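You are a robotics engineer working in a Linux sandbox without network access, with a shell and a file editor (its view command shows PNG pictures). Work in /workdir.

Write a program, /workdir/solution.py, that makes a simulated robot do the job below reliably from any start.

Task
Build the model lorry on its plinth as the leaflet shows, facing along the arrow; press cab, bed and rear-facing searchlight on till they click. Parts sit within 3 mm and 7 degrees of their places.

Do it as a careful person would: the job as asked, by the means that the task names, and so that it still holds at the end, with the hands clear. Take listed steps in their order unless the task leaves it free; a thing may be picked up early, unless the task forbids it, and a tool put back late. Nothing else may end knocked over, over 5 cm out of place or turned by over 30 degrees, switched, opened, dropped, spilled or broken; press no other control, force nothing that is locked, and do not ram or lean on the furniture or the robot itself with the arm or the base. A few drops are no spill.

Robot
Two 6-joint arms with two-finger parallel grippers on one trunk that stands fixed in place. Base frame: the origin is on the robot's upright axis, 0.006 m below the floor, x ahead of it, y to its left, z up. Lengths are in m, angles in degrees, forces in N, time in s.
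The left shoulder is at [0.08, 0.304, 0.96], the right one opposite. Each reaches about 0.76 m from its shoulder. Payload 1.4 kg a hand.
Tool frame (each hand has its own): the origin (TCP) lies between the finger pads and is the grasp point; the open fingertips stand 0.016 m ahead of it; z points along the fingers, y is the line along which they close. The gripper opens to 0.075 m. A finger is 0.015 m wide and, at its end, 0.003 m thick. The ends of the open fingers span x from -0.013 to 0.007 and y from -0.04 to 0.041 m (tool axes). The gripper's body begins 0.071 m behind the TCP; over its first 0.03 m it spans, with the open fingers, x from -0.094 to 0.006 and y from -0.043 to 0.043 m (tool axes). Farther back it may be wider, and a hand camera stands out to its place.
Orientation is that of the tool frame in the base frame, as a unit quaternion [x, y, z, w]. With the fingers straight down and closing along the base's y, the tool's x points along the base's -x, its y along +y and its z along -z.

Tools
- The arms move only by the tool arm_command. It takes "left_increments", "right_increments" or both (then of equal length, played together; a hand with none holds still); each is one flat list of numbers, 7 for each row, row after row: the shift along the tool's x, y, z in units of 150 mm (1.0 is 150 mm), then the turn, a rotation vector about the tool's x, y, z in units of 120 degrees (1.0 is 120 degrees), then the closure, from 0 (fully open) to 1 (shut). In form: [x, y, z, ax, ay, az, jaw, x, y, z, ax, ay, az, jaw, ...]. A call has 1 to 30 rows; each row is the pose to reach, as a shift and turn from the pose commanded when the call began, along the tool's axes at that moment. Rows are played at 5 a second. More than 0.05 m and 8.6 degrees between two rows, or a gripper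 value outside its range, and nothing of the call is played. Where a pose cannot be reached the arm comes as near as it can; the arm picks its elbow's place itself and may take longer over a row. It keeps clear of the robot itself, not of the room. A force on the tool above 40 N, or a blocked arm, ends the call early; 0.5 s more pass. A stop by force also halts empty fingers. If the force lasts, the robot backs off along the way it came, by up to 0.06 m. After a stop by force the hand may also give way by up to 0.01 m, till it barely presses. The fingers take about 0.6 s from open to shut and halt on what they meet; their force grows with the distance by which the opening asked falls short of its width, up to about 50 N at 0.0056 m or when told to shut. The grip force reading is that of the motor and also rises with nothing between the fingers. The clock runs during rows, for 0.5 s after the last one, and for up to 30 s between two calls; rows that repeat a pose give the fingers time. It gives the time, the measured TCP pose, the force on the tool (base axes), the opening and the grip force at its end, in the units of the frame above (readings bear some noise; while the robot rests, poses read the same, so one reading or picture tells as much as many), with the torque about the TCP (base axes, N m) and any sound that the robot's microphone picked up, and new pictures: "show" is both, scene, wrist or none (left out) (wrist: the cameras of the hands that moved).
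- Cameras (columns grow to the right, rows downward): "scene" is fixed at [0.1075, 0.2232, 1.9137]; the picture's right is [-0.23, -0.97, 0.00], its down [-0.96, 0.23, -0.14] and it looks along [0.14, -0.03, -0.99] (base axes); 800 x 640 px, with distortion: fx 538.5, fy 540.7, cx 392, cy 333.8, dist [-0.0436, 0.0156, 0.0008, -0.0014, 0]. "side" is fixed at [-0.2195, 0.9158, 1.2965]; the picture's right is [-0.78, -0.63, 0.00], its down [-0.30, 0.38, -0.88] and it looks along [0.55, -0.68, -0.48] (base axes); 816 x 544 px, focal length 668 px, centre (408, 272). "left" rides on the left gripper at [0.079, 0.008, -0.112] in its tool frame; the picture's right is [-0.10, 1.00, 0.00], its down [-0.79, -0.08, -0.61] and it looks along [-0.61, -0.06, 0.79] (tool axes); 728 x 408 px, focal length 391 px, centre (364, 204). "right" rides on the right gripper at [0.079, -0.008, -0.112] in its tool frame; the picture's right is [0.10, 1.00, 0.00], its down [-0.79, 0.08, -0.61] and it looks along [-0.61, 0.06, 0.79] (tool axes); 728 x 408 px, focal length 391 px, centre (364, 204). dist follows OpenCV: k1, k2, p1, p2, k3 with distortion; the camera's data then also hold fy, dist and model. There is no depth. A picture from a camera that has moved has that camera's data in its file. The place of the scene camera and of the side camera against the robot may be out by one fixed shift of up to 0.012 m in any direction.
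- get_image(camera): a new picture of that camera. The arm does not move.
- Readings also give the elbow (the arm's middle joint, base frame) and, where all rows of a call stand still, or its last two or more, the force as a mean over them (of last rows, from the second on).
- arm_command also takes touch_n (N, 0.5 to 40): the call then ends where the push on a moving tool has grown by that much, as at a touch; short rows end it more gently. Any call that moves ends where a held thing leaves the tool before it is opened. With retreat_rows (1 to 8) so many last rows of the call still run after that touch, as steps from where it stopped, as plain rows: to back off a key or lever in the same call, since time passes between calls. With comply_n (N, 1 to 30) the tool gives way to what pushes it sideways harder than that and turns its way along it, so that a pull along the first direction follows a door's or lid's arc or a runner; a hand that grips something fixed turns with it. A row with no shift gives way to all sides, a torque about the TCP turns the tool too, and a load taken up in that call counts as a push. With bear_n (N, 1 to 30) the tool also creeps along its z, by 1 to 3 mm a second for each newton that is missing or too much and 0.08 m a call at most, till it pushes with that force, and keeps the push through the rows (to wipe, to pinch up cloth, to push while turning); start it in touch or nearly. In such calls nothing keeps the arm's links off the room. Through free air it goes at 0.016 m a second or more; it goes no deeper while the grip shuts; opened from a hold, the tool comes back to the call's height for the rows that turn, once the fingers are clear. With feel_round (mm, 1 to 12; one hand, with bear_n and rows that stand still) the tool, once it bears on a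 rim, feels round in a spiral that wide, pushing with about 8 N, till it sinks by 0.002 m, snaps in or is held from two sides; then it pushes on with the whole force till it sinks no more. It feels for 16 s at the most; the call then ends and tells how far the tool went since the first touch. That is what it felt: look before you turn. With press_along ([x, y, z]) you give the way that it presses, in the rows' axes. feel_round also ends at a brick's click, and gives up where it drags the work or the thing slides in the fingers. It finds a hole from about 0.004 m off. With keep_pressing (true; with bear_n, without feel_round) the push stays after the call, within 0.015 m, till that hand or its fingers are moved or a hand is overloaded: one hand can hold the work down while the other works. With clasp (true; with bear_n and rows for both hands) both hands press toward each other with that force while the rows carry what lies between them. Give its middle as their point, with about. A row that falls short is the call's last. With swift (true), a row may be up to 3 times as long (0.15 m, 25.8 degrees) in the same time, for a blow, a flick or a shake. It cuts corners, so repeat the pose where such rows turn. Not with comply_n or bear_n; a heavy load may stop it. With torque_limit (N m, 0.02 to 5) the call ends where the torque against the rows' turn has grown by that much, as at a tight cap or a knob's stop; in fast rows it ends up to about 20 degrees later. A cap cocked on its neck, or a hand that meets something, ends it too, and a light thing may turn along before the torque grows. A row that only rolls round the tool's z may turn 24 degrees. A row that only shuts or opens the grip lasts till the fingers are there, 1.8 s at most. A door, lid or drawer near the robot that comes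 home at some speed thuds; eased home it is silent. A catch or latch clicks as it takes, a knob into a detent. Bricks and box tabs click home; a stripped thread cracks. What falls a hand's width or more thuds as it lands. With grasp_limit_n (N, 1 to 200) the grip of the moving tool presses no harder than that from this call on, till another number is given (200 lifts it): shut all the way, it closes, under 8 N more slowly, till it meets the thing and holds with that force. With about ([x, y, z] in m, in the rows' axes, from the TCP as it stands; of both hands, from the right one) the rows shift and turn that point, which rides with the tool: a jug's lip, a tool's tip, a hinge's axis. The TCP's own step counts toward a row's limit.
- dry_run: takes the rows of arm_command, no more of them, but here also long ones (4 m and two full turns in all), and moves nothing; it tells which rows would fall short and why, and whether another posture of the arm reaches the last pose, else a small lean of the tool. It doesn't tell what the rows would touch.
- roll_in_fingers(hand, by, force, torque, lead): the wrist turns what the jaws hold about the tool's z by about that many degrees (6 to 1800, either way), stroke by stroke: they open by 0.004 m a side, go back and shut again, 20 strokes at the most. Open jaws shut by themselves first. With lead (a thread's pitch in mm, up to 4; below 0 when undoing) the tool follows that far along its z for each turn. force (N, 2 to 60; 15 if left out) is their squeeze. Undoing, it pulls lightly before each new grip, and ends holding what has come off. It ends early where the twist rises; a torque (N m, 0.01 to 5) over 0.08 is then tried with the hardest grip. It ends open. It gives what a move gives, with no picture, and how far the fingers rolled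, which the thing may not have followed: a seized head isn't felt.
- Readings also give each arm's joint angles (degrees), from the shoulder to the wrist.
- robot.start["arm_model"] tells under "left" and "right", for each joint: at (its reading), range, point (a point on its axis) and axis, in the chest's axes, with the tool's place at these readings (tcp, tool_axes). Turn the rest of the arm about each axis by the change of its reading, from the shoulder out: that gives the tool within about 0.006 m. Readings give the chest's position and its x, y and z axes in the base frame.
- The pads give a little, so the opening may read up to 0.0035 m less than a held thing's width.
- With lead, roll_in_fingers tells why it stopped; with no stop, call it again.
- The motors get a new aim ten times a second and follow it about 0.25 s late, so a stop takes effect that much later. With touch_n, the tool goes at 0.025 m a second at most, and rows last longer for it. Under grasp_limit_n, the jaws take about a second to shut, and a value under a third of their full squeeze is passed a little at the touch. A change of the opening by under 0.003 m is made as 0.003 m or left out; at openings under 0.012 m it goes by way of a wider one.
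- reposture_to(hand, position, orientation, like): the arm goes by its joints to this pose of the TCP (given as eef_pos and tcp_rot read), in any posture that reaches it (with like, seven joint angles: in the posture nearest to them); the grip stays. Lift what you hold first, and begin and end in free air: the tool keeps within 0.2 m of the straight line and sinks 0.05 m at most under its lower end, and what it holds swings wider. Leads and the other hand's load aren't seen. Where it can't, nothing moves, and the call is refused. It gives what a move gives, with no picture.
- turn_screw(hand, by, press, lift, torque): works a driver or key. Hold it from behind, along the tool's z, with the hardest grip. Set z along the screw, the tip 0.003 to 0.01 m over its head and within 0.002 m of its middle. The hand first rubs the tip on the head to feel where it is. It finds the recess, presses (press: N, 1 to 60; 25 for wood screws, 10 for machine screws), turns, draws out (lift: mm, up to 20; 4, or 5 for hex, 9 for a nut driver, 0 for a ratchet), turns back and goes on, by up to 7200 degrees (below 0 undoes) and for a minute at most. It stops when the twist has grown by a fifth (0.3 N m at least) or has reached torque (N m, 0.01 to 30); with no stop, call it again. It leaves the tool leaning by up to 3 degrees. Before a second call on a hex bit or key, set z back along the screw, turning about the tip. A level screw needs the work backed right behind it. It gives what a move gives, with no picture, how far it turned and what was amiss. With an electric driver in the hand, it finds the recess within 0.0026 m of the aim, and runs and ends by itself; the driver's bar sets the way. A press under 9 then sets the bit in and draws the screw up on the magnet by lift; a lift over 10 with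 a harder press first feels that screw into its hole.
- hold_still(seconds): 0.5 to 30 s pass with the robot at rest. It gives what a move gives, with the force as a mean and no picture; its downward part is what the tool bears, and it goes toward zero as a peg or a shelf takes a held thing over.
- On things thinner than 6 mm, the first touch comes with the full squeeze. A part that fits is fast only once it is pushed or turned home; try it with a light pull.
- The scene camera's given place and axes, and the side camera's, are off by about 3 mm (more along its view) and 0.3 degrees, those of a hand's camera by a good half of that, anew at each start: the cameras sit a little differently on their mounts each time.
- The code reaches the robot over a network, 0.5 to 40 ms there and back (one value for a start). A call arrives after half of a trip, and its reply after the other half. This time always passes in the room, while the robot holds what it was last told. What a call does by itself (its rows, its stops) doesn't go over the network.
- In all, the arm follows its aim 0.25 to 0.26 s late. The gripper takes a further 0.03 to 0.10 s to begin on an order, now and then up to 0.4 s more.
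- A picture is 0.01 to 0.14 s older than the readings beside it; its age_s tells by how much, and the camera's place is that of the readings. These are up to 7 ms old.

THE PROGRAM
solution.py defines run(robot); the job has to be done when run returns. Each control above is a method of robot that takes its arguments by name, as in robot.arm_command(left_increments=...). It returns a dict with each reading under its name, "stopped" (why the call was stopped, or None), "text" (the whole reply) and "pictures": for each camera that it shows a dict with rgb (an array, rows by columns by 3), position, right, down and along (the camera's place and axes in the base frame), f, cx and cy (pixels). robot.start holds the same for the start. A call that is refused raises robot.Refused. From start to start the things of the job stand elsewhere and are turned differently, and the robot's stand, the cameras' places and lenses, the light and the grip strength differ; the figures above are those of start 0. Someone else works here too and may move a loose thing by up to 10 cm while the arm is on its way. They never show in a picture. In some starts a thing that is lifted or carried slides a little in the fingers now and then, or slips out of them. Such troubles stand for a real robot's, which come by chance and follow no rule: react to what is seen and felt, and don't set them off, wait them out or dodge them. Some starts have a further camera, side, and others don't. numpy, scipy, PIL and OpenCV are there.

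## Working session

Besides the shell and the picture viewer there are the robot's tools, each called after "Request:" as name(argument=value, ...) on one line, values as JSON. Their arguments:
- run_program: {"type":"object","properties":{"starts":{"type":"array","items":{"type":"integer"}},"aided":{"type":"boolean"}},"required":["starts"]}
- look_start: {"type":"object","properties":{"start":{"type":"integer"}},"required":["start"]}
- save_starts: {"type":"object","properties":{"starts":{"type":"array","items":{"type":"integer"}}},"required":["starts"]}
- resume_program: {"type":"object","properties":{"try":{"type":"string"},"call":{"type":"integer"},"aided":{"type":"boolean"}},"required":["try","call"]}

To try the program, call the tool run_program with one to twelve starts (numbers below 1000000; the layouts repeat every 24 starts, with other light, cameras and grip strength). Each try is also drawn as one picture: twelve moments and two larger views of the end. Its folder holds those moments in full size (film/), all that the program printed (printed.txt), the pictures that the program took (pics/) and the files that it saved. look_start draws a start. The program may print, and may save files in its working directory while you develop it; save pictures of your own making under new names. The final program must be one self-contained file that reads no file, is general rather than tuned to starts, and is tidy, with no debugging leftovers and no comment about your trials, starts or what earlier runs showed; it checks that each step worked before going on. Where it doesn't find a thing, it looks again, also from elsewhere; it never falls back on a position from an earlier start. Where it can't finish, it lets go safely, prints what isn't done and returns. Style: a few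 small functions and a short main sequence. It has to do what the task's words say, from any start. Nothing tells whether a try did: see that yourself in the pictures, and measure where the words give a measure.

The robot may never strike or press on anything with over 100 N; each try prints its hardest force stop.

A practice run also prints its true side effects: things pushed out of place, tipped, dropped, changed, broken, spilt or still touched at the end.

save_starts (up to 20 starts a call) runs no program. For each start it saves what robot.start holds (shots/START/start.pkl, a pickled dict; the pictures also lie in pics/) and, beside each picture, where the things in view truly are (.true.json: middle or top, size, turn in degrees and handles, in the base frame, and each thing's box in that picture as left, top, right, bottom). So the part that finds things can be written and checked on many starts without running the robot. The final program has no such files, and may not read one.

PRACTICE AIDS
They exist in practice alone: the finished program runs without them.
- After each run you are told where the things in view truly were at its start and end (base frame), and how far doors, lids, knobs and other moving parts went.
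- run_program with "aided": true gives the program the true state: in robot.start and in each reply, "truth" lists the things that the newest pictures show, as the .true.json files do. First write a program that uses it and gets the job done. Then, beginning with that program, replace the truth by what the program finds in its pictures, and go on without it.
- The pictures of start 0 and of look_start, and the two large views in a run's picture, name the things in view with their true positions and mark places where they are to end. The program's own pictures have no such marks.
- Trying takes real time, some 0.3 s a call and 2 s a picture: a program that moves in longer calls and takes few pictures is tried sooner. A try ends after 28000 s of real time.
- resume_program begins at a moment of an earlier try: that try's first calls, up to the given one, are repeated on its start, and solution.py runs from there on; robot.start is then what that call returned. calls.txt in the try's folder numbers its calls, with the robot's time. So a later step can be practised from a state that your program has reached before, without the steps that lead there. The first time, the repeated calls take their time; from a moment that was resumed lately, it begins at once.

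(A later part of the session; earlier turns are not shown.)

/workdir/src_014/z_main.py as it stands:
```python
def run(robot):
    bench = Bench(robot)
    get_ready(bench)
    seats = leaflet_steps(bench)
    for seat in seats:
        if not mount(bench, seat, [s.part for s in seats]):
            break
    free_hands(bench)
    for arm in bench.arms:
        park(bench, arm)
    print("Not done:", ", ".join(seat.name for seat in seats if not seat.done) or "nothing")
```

```bash
cd /workdir && wc -l src/*.py && cat src/i_work.py
```

```text
   209 src/a_geo.py
   171 src/b_parts.py
   316 src/c_vision.py
   105 src/d_frames.py
   290 src/e_arm.py
   118 src/f_bench.py
   360 src/g_plan.py
   163 src/h_look.py
   461 src/i_work.py
    11 src/z_main.py
  2204 total
# ---------------------------------------------------------------- handling the parts

PADS = np.array([-1, 0, 10])
SLIDE = spread((4, 0.1, 4), (0.5, 8, 0.4))
SEARCH_OFFSETS = [(0, 0), (0, 0), (0, 0.9), (0, -0.9), (0.9, 0), (-0.9, 0), (0, 0)]


class Seat:
    """Where a part belongs on its carrier, and how it gets there.

    It enters `depth` above its place, by an opening of half length `span` that lies `foot` above its own
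    origin, and has to be aimed within about `within` along and across the carrier. Next to a close neighbour
    it comes down ahead (`aside` 1) or behind (-1). One that has to click may be pressed on at `button`.
    A board may enter at a slant, and slides upright once it is let go.
    """

    def __init__(self, name, carrier, local, depth, span, foot=0.0, within=(0.55, 0.55), aside=0, button=None, part=None):
        self.name, self.carrier, self.local, self.depth, self.span = name, carrier, local, depth, span
        self.foot, self.within, self.aside, self.button = foot, within, aside, button
        self.part, self.clicked, self.earlier = part, False, []
        self.slants = [rocked(angle, -12) for angle in range(-15, 16, 3)] if "board" in name else [SAME]

    @property
    def T(self):
        return self.carrier.T @ self.local

    @property
    def miss(self):
        """The step from the seat to its part, in the carrier's axes."""
        return between(self.local, inv(self.carrier.T) @ self.part.like(self.T))

    def holds(self, mm, degrees, sideways=0):
        """Whether the part is this near, with more leeway sideways; till it has clicked, it rests a little higher."""
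        miss = self.miss
        high = miss[2] - np.clip(miss[2], 0, 3) * bool(self.button and not self.clicked)
        return norm(miss[:2]) < mm + sideways and abs(high) < mm and np.degrees(norm(miss[3:])) < degrees

    @property
    def filled(self):
        return self.part.parent is self.carrier and self.holds(20, 15)

    @property
    def done(self):
        return self.filled and (self.clicked or not self.button)

    def outlook(self, bench):
        """What each hold will cost at the pick and at the seat, once the parts before this one are on."""
        with supposing({seat.part: (seat.carrier, seat.local) for seat in self.earlier}):
            return pick_costs(bench, self.part)[0], seat_costs(bench, self)[0]

    def effort(self, first, last):
        """The cost of the easiest way here; a board does not stand by itself for a change of grip."""
        return np.minimum((first + last).min(-1), first.min(-1) + last.min() + (np.inf if "board" in self.name else 10))


def leaflet_steps(bench):
    base, frame, bed_ = bench["plinth"], bench["chassis"], bench["bed"]
    seats = [*[Seat("axle", base, shift(x, 0.4, 21), 1.5, 30, -21, (0.6, 0.6)) for x in (AXLES[0], AXLES[2], AXLES[1])],
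             Seat("chassis", base, shift(0, 0, 40.4), 12, 80, -25, (0.7, 0.7)),
             Seat("bonnet", frame, shift(75.9), 8.1, 20),
             Seat("radiator", frame, shift(107.4), 8.1, 20, aside=1),
             Seat("cab", frame, shift(28.3), 8.1, 20, aside=-1, button=(0, 0, 66)),
             Seat("bed", frame, shift(-59.3), 8.1, 30, aside=-1, button=(-2, 0, 16.1)),
             Seat("spare wheel", bed_, shift(-18.55, 0, 23.1), 18.4, 3, -7),
             *[Seat("side board", bed_, shift(2.85, y, 30.1), 16, 50, -14, (0.9, 0.6), aside=-1) for y in both(40.25)],
             Seat("tail board", bed_, shift(-54, 0, 30.1) @ turn(Z, 90), 16, 33, -14, (0.6, 0.9)),
             Seat("searchlight", bed_, shift(23.65, 0, 32), 8.3, 12, button=(0, 0, 59))]
    for k, seat in enumerate(seats):
        seat.earlier = seats[:k]
        left = [thing for thing in bench.all(seat.name) if all(thing is not other.part for other in seats)]
        seat.part = min(left, key=lambda thing: norm(thing.centre - apply(base.T, seat.local[:3, 3])))
    return seats


def table_seat(bench, part, T):
    return Seat(part.name, bench.table, inv(bench.table.T) @ T, 0, 40, within=(4, 4), part=part)


def backward(tool):
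    """Directions in which open fingers can leave a part."""
    return [-(tool @ turn(Y, angle))[:3, 2] for angle in (0, 30, -30)]


def tolerance(mm, degrees, axes=SAME):
    return np.linalg.inv(np.sqrt(spread(mm, degrees))) @ np.kron(np.eye(2), axes[:3, :3].T)


def about_pads(part, cov):
    """The uncertainty of a held part that may move so much about the finger pads."""
    carry = lever(part.local[:3, 3] - PADS)
    return carry @ cov @ carry.T


def see_held(bench, arm, part, picture):
    """Measures how a part sits in the fingers."""
    if arm.gap < 1:
        raise Trouble(f"the {part.name} slipped out")
    part.loosen(about_pads(part, spread((0.15, 0.02, 0.15), (0.05, 0.4, 0.05))))
    return bench.see(picture, part, {part: about_pads(part, SLIDE)})


def pick(bench, part, move):
    """Takes a part from where it lies, or by way of the other hand."""
    arm = move.arm
    if move.offer:
        pick(bench, part, move.offer)
        travel(bench, move.offer.arm, joints_for(move.offer.arm.base, move.offer.end @ move.offer.grip.tool))
        grasp(bench, part, move, part.like(move.start))
        let_go(bench, move.offer.arm)
        park(bench, move.offer.arm)
    else:
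        park(bench, bench.other(arm))
        grasp(bench, part, move, move.start)
        arm.glide(way_out(bench, arm, arm.T, [Z]), 5)
    see_held(bench, arm, part, bench.snap(arm))


def grasp(bench, part, move, start):
    """Brings the open fingers round a part, watching it on the way, and shuts them."""
    arm, hold = move.arm, inv(part.T) @ start @ move.grip.tool
    arm.opening = roomy_opening(bench, arm, part.T @ hold, move.grip.opening)
    arm.open_to(arm.opening)
    outside = way_out(bench, arm, part.T @ hold, backward(part.T @ hold))
    travel(bench, arm, joints_for(arm.base, outside))
    for goal, mm in ((inv(part.T) @ outside, (3, 2, 5)), (hold, (2, 1.5, 2)), (hold, (1.8, 1.2, 1.8))):
        picture, before = bench.snap(arm), part.T
        if part.parent is bench.block:
            bench.see(picture, bench.block)
            part.loosen(SLOT_PLAY / 4)
        if bench.see(picture, part, least=0.3) is False or apart(before, part.T)[0] > 10:
            raise Trouble(f"the {part.name} is not where it was")
        if apart(arm.T, part.T @ goal)[0] > 8:
            arm.glide(part.T @ goal, 6)
        arm.settle(part.T @ goal, tolerance(mm, (2, 2.5, 2), arm.T), 10)
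    if apart(arm.T, part.T @ hold)[0] > 7:
        raise Trouble(f"the fingers do not get round the {part.name}")
    arm.opening = move.grip.opening
    arm.open_to(move.grip.width + 3)
    arm.open_to(0)
    trace("gripped", arm.gap, move.grip.width, between(hold, inv(part.T) @ arm.T) * DEG)
    if not -4 < arm.gap - move.grip.width < 3:
        raise Trouble(f"the grip on the {part.name} failed")
    planned = move.grip.tool @ shift(*PADS)
    slid = between(SAME, inv(planned) @ inv(part.like(arm.T @ inv(move.grip.tool))) @ arm.T @ shift(*PADS)) * (1, 0, 1, 0, 1, 0)
    part.attach(arm, arm.T @ shift(*PADS) @ inv(planned @ nudged(SAME, slid)), 0)
    part.loosen(about_pads(part, spread((0.6, 0.15, 0.6), (0.3, 1.2, 0.25))))
    part.astray = False


def see_carrier(bench, arm, seat, picture):
    """Measures what a part is to sit on; the lorry has a little play on its plinth."""
    if seat.carrier is bench.table:
        return None
    doubts = {arm: 2 * ARM_DOUBT}
    if seat.carrier in (bench["chassis"], bench["bed"]):
        play = spread((0.3, 0.25, 0.02), (0.02, 0.02, 0.12))
        bench["chassis"].loosen(play)
        doubts[bench["chassis"]] = 50 * play
    return bench.see(picture, seat.carrier, doubts)


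def measure(bench, eyes, seat):
    """Sees the held part and its carrier together, with the camera of its own hand and of the one that watches."""
    part, holder = seat.part, seat.part.parent
    for arm in eyes:
        picture = bench.snap(arm)
        if arm is holder:
            see_held(bench, arm, part, picture)
        see_carrier(bench, arm, seat, picture)
        if arm is not holder:
            bench.see(picture, part, {part: about_pads(part, SLIDE) / 2, holder: ARM_DOUBT})


def hover(arm, seat, tool, height=3.5, laxity=1):
    """Settles above the seat's entry, on the arc by which the shoulder will lower the part."""
    entry = shift(0, 0, seat.depth) @ tool
    foot = seat.T[:3, 3] + (seat.depth + seat.foot) * Z
    arc = arm.jacobian(arm.joints, foot)[:3, 1]
    shear = np.eye(6)
    shear[:2, 2] = -arc[:2] / arc[2]
    tilt, within = min(2.2, 90 / seat.part.shape.hull.radius), np.multiply(seat.within, laxity)
    weights = tolerance((*within, 2.2), (tilt, tilt, np.degrees(within.min() / seat.span)), seat.carrier.T)
    return arm.settle(shift(*height * arc / arc[2]) @ entry, weights @ shear @ lever(foot - entry[:3, 3]))


def push(force, sway=0.0):
    """Forces that grow to a downward push and then sway round."""
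    rising = [(0, 0, -force * k / 4) for k in (0, 0.5, 1, 2, 3, 4)]
    circling = [(sway * np.cos(a), sway * np.sin(a), -force) for a in np.arange(8 if sway else 0) * np.pi / 4]
    return np.array(rising + circling + rising[-1:])


def lower(arm, seat, tool):
    """Lowers the hovering part, shakes it where it catches, and pushes it lightly once it has entered."""
    trace("hover", seat.miss * DEG)
    arm.sink(seat.miss[2] - seat.depth + 3.5)
    for _ in range(3):
        if seat.miss[2] > seat.depth + 1:
            arm.sink(4)
    trace("sunk", seat.miss * DEG)
    if seat.miss[2] > max(seat.depth - 2.5, 1):
        arm.sink(5, 24 if seat.depth > 2 else 0)
        trace("shaken", seat.miss * DEG)
    for force in (5, 7):
        if 1.5 < seat.miss[2] < seat.depth - 0.5:
            arm.bear(tool, push(force, 1.5))
            trace("bore", seat.miss * DEG)


def insert(bench, arm, seat, end):
    """Carries the part over its seat and lowers it in, anew where it lands on the rim; returns the arms that look on."""
    part, eyes = seat.part, [arm]
    slant, twin = min(itertools.product(seat.slants, part.kind.twins), key=lambda way: apart(seat.T @ way[0] @ way[1], end)[1])

    def tool(x=0.0, y=0.0, z=0.0):
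        return shift(*seat.carrier.T[:3, :3] @ (x, y, z)) @ seat.T @ slant @ twin @ inv(part.local)

    travel(bench, arm, joints_for(arm.base, way_out(bench, arm, tool(8 * seat.aside, 0, seat.depth), [Z])))
    if seat.depth:
        eyes = post_watcher(bench, arm, tool(z=seat.depth + 4), [part, seat.carrier], apply(seat.T, (seat.depth + seat.foot) * Z))
    measure(bench, eyes, seat)
    if seat.aside:
        arm.glide(tool(8 * seat.aside, 0, seat.depth + 8), 5)
        measure(bench, eyes, seat)
        hover(arm, seat, tool(3 * seat.aside), 5, 2)
    for attempt, (x, y) in enumerate(SEARCH_OFFSETS):
        if attempt or not seat.aside:
            arm.glide(tool(seat.aside, 0, seat.depth + 7), 5)
        for _ in range(4):
            measure(bench, eyes, seat)
            if not hover(arm, seat, tool(x + 0.3 * seat.aside, y)):
                break
        clicks = arm.clicks
        lower(arm, seat, tool())
        measure(bench, eyes, seat)
        trace("LOWERED", part.name, attempt, seat.miss * DEG)
        if seat.button and arm.clicks == clicks and (seat.holds(2.5, 6) or norm(seat.miss[:2]) < 1.3) and not press(arm, 30):
            arm.relax()
            measure(bench, eyes, seat)
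            trace("UNCLICKED", seat.miss * DEG)
        seat.clicked = bool(seat.button) and arm.clicks > clicks
        entered = apart(slant, SAME)[1] > 1 and seat.miss[2] < seat.depth - 4 and norm(seat.miss[:2]) < 5
        if seat.clicked or entered or seat.holds(2.5, 6) or (not seat.depth and (attempt or seat.miss[2] < 3)):
            return eyes
    raise Trouble(f"the {part.name} does not go in")


def press(arm, most):
    """Pushes down harder and harder, as far as the wrist can, till a click is heard."""
    before, start = arm.clicks, arm.T
    most = min(most, 0.27 / np.abs(arm.jacobian(arm.joints, arm.T[:3, 3])[2] / STIFFNESS).max())
    for low, high in itertools.pairwise(np.linspace(4, most, 7)):
        arm.bear(shift(0, 0, -0.5) @ arm.T, np.linspace(low, high, 4)[:, None] * -Z)
        trace("pressed", high, between(start, arm.T) * DEG, _D.last[arm.side + "_wrist_force"])
        if arm.clicks > before or apart(start, arm.T)[0] > 9:
            break
    return arm.clicks > before


def press_with_fingertips(bench, seat):
    """Presses on a part that sits in its seat but has not clicked."""
    arm, touch = plan_touch(bench, seat.T @ shift(*seat.button))
    touch = inv(seat.T) @ touch
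    park(bench, bench.other(arm))
    arm.opening = 0
    arm.open_to(0)
    travel(bench, arm, joints_for(arm.base, way_out(bench, arm, seat.T @ touch, [Z])))
    for height in (None, 6, 6):
        picture = bench.snap(arm)
        see_carrier(bench, arm, seat, picture)
        bench.see(picture, seat.part, {arm: ARM_DOUBT})
        goal = shift(0, 0, height or (arm.T - seat.T @ touch)[2, 3]) @ seat.T @ touch
        if apart(arm.T, goal)[0] > 8:
            arm.glide(goal, 5)
        arm.settle(goal, tolerance((1.2, 1.2, 2.5), 4))
    arm.bear(seat.T @ touch, push(4))
    seat.clicked = press(arm, 36)
    let_go(bench, arm)


def let_go(bench, arm):
    """Opens the fingers as far as they were before the grip and takes the hand clear."""
    arm.relax()
    for part in bench.on(arm):
        part.attach(bench.table, part.T, spread(1, 2))
    arm.open_to(min(arm.gap + 4, arm.opening))
    arm.open_to(arm.opening and roomy_opening(bench, arm, arm.T, arm.opening))
    arm.glide(way_out(bench, arm, arm.T, backward(arm.T) + [Z]), 5)


def check(bench, eyes, seat):
    """Looks whether the part sits in its seat, and if so makes it one with its carrier."""
    part, seen = seat.part, []
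    for arm in eyes:
        picture = bench.snap(arm)
        seen.append([see_carrier(bench, arm, seat, picture), bench.see(picture, part, {part: PLACE_DOUBT + spread((0, 0, 5), 3)})])
    trace("PLACED", part.name, seen, "lorry", (bench["chassis"].parent is bench["plinth"]) and between(SAME, bench["chassis"].local)[[0, 1, 5]] * (1, 1, 57.3), seat.miss * DEG)
    if seat.clicked or (any(map(all, seen)) and seat.holds(2.7, 6.5, 1.5 * (seat.depth > 2))):
        snug = seat.carrier is bench["chassis"] or seat.button
        part.attach(seat.carrier, seat.T if snug else part.T, spread(0.2, 0.3))


def set_aside(bench, arm, part):
    """Puts a held part down: a board in its slot if the grip allows, anything else on bare table."""
    hold = arm, Grip(inv(part.local), arm.gap, 0)
    arm.glide(way_out(bench, arm, arm.T, [Z]), 5)
    park(bench, bench.other(arm))
    slot = [Seat(part.name, bench.block, bench.slots[part], 9.3, 30, -14, (3, 0.7), part=part)] if part in bench.slots else []
    for seats in filter(None, (slot, [table_seat(bench, part, T) for T, cost in zip(*free_places(bench, part)) if cost < 4])):
        places = np.array([seat.T for seat in seats])[:, None] @ part.kind.twins
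        (cost,), (end,) = grip_costs(bench, part, places.reshape(-1, 4, 4), [hold])
        if np.isfinite(cost):
            insert(bench, arm, min(seats, key=lambda seat: min(sum(apart(seat.T @ twin, end)) for twin in part.kind.twins)), end)
            return let_go(bench, arm)
    raise Trouble(f"no place to put the {part.name} down")


def free_hands(bench):
    """After a mishap, empties the hands and takes them clear of things."""
    for arm in sorted(bench.arms, key=lambda arm: len(bench.on(arm))):
        for part in bench.on(arm):
            arm.relax()
            if arm.gap < 1:
                part.lose()
            else:
                set_aside(bench, arm, part)
        if clearance(bench, arm, arm.joints[None], arm.gap)[0] < 10:
            let_go(bench, arm)


def carry_over(bench, thing, move):
    """Moves a thing from one place on the table to another."""
    thing.home = thing.home or table_seat(bench, thing, thing.T)
    pick(bench, thing, move)
    insert(bench, move.arm, table_seat(bench, thing, move.end), move.end)
    let_go(bench, move.arm)


def bring(bench, seat):
    """Moves the part into its seat, or to where it can be gripped better."""
    move = plan(bench, seat)
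    if not move.final or seat.carrier is bench.table:
        return carry_over(bench, seat.part, move)
    pick(bench, seat.part, move)
    eyes = insert(bench, move.arm, seat, move.end)
    let_go(bench, move.arm)
    check(bench, eyes, seat)
    park(bench, bench.other(move.arm))


def review(bench, seats):
    """Looks whether the parts that sit loose and uncovered are still in their seats; any other has to be seen to again."""
    covered = bench.all("axle") if bench["chassis"].parent is bench["plinth"] else []
    loose = [seat for seat in seats if seat.filled and not (seat.clicked or seat.part in covered or bench.on(seat.part))]
    bench.in_doubt, parts = False, [seat.part for seat in loose]
    if loose:
        arm, picture = look_at(bench, np.concatenate([part.corners for part in parts]), 260, without=parts)
        for seat in loose:
            see_carrier(bench, arm, seat, picture)
            if bench.see(picture, seat.part, least=0.3) is False or not seat.holds(3.5, 8, 1.5):
                trace("REVIEWED", seat.name, seat.miss * DEG)
                seat.part.attach(bench.table, seat.part.T, spread(1, 2))


def advance(bench, goal):
    """Does whatever comes next on the way to a seat, going by where the parts are seen; returns whether that seat is done."""
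    seats = [*goal.earlier, goal]
    if bench.in_doubt:
        with contextlib.suppress(Trouble):
            review(bench, goal.earlier)
    seat = next((seat for seat in seats if not seat.done), goal)
    if not seat.filled:
        survey(bench)
        arm = inspect(bench, seat.part)
        if seat.depth and seat.holds(12, 20):
            check(bench, [arm], seat)
    if not seat.filled:
        bring(bench, seat)
    if seat.filled and not seat.done:
        press_with_fingertips(bench, seat)
    return all(seat.done for seat in seats)


def awkward(bench, thing, seats):
    """Whether the block stands where its boards are hard to fit from, or a part where the lorry will hem it in."""
    if thing is bench.block:
        return any(seat.effort(*seat.outlook(bench)) > 21 for seat in seats)
    return seats[0].outlook(bench)[0].min() > pick_costs(bench, thing)[0].min() + 6


def make_handy(bench, thing, seats):
    """Moves a thing to a better place on the table, if it needs one to go on to these seats."""
    survey(bench)
    inspect(bench, thing)
    if awkward(bench, thing, seats):
        carry_over(bench, thing, plan_shift(bench, thing, seats))
    return True


def persist(bench, step, *details, tries=10):
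    """Repeats a step, through mishaps, till it reports success; returns whether it did."""
    for arm in bench.arms:
        arm.caution, arm.mishaps = 1, []
    for _ in range(tries):
        try:
            free_hands(bench)
            if step(bench, *details):
                return True
        except (Trouble, bench.robot.Refused) as trouble:
            trace("TROUBLE", trouble)
            print(f"Setback: {trouble}")
            bench.in_doubt = True
            for arm in bench.arms:
                arm.mishaps.append(arm.T)
    return False


def clear_plinth(bench, seats):
    """Sees to the parts that lie close to the plinth while they are still easy to reach."""
    base = bench["plinth"]
    for seat in seats[4:]:
        if seat.part.parent is bench.table and base.shape.hull.box_distance(apply(inv(base.T), seat.part.corners)).min() < 60:
            persist(bench, make_handy, seat.part, [seat], tries=3)


def build(bench, seats):
    """Mounts the parts in their order, as far as that works; the boards' block ends where it stood."""
    boards = [seat for seat in seats if "board" in seat.name]
    for seat in seats:
        if seat is boards[0]:
            persist(bench, make_handy, bench.block, boards, tries=7)
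        if not persist(bench, advance, seat):
            break
    else:
        bench.in_doubt = True
        persist(bench, advance, seats[-1])
    if bench.block.home and not persist(bench, advance, bench.block.home):
        print("Not done: putting the slotted block back")


def clear_hands(bench):
    """Leaves both hands empty and away from the table."""
    if not persist(bench, lambda _: True, tries=3):
        for arm in bench.arms:
            for part in bench.on(arm):
                with contextlib.suppress(Trouble, bench.robot.Refused):
                    arm.glide(shift(0, 0, -drop_height(bench, part)) @ arm.T, 5)
                with contextlib.suppress(Trouble, bench.robot.Refused):
                    let_go(bench, arm)
    for arm in bench.arms:
        persist(bench, park, arm, tries=2)


def drop_height(bench, part):
    """How far a held part is above whatever lies under it."""
    drops = np.arange(0, 400, 2)
    poses = np.array([shift(0, 0, -drop) @ part.T for drop in drops])
    gaps = least_gaps([(skin_of(part.kind), poses, 0)], bench.bodies([part, *bench.on(part), *bench.arms]), bench.table.T[2, 3], 5)
    return drops[(gaps < 0.5).argmax()]
```

```bash
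cd /workdir && cat src/z_main.py && cat build.py && cat ed.py
```

```text
def run(robot):
    bench = Bench(robot)
    if persist(bench, get_ready, tries=3):
        seats = leaflet_steps(bench)
        clear_plinth(bench, seats)
        build(bench, seats)
        undone = [seat.name for seat in seats if not seat.done]
    else:
        undone = ["the whole lorry"]
    clear_hands(bench)
    print("Not done: " + ", ".join(undone) if undone else "The lorry is built.")
import glob,sys,re
# build.py [experiment.py | final]
src=''.join(open(f).read() for f in sorted(glob.glob('/workdir/src/[a-z]_*.py')))
arg=sys.argv[1] if len(sys.argv)>1 else ''
if arg=='final': src=re.sub(r'^ *trace\(.*\n','',src,flags=re.M).rstrip()+'\n'
else: src+='\n\n'+(open(arg).read() if arg else '')+'\n\n'+open('/workdir/tracer.py').read()
compile(src,'s','exec'); open('/workdir/solution.py','w').write(src); print(src.count('\n'),'lines')
def sub(f,*pairs):
    f='/workdir/src/'+f if not f.startswith('/') else f
    import glob; f=glob.glob(f+'*')[0]; s=open(f).read()
    for a,b in zip(pairs[::2],pairs[1::2]):
        if isinstance(a,tuple):
            i=s.index(a[0]); j=s.index(a[1],i+1) if a[1] else len(s); s=s[:i]+b+s[j:]
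        else:
            assert a in s,a; s=s.replace(a,b)
    open(f,'w').write(s)
```

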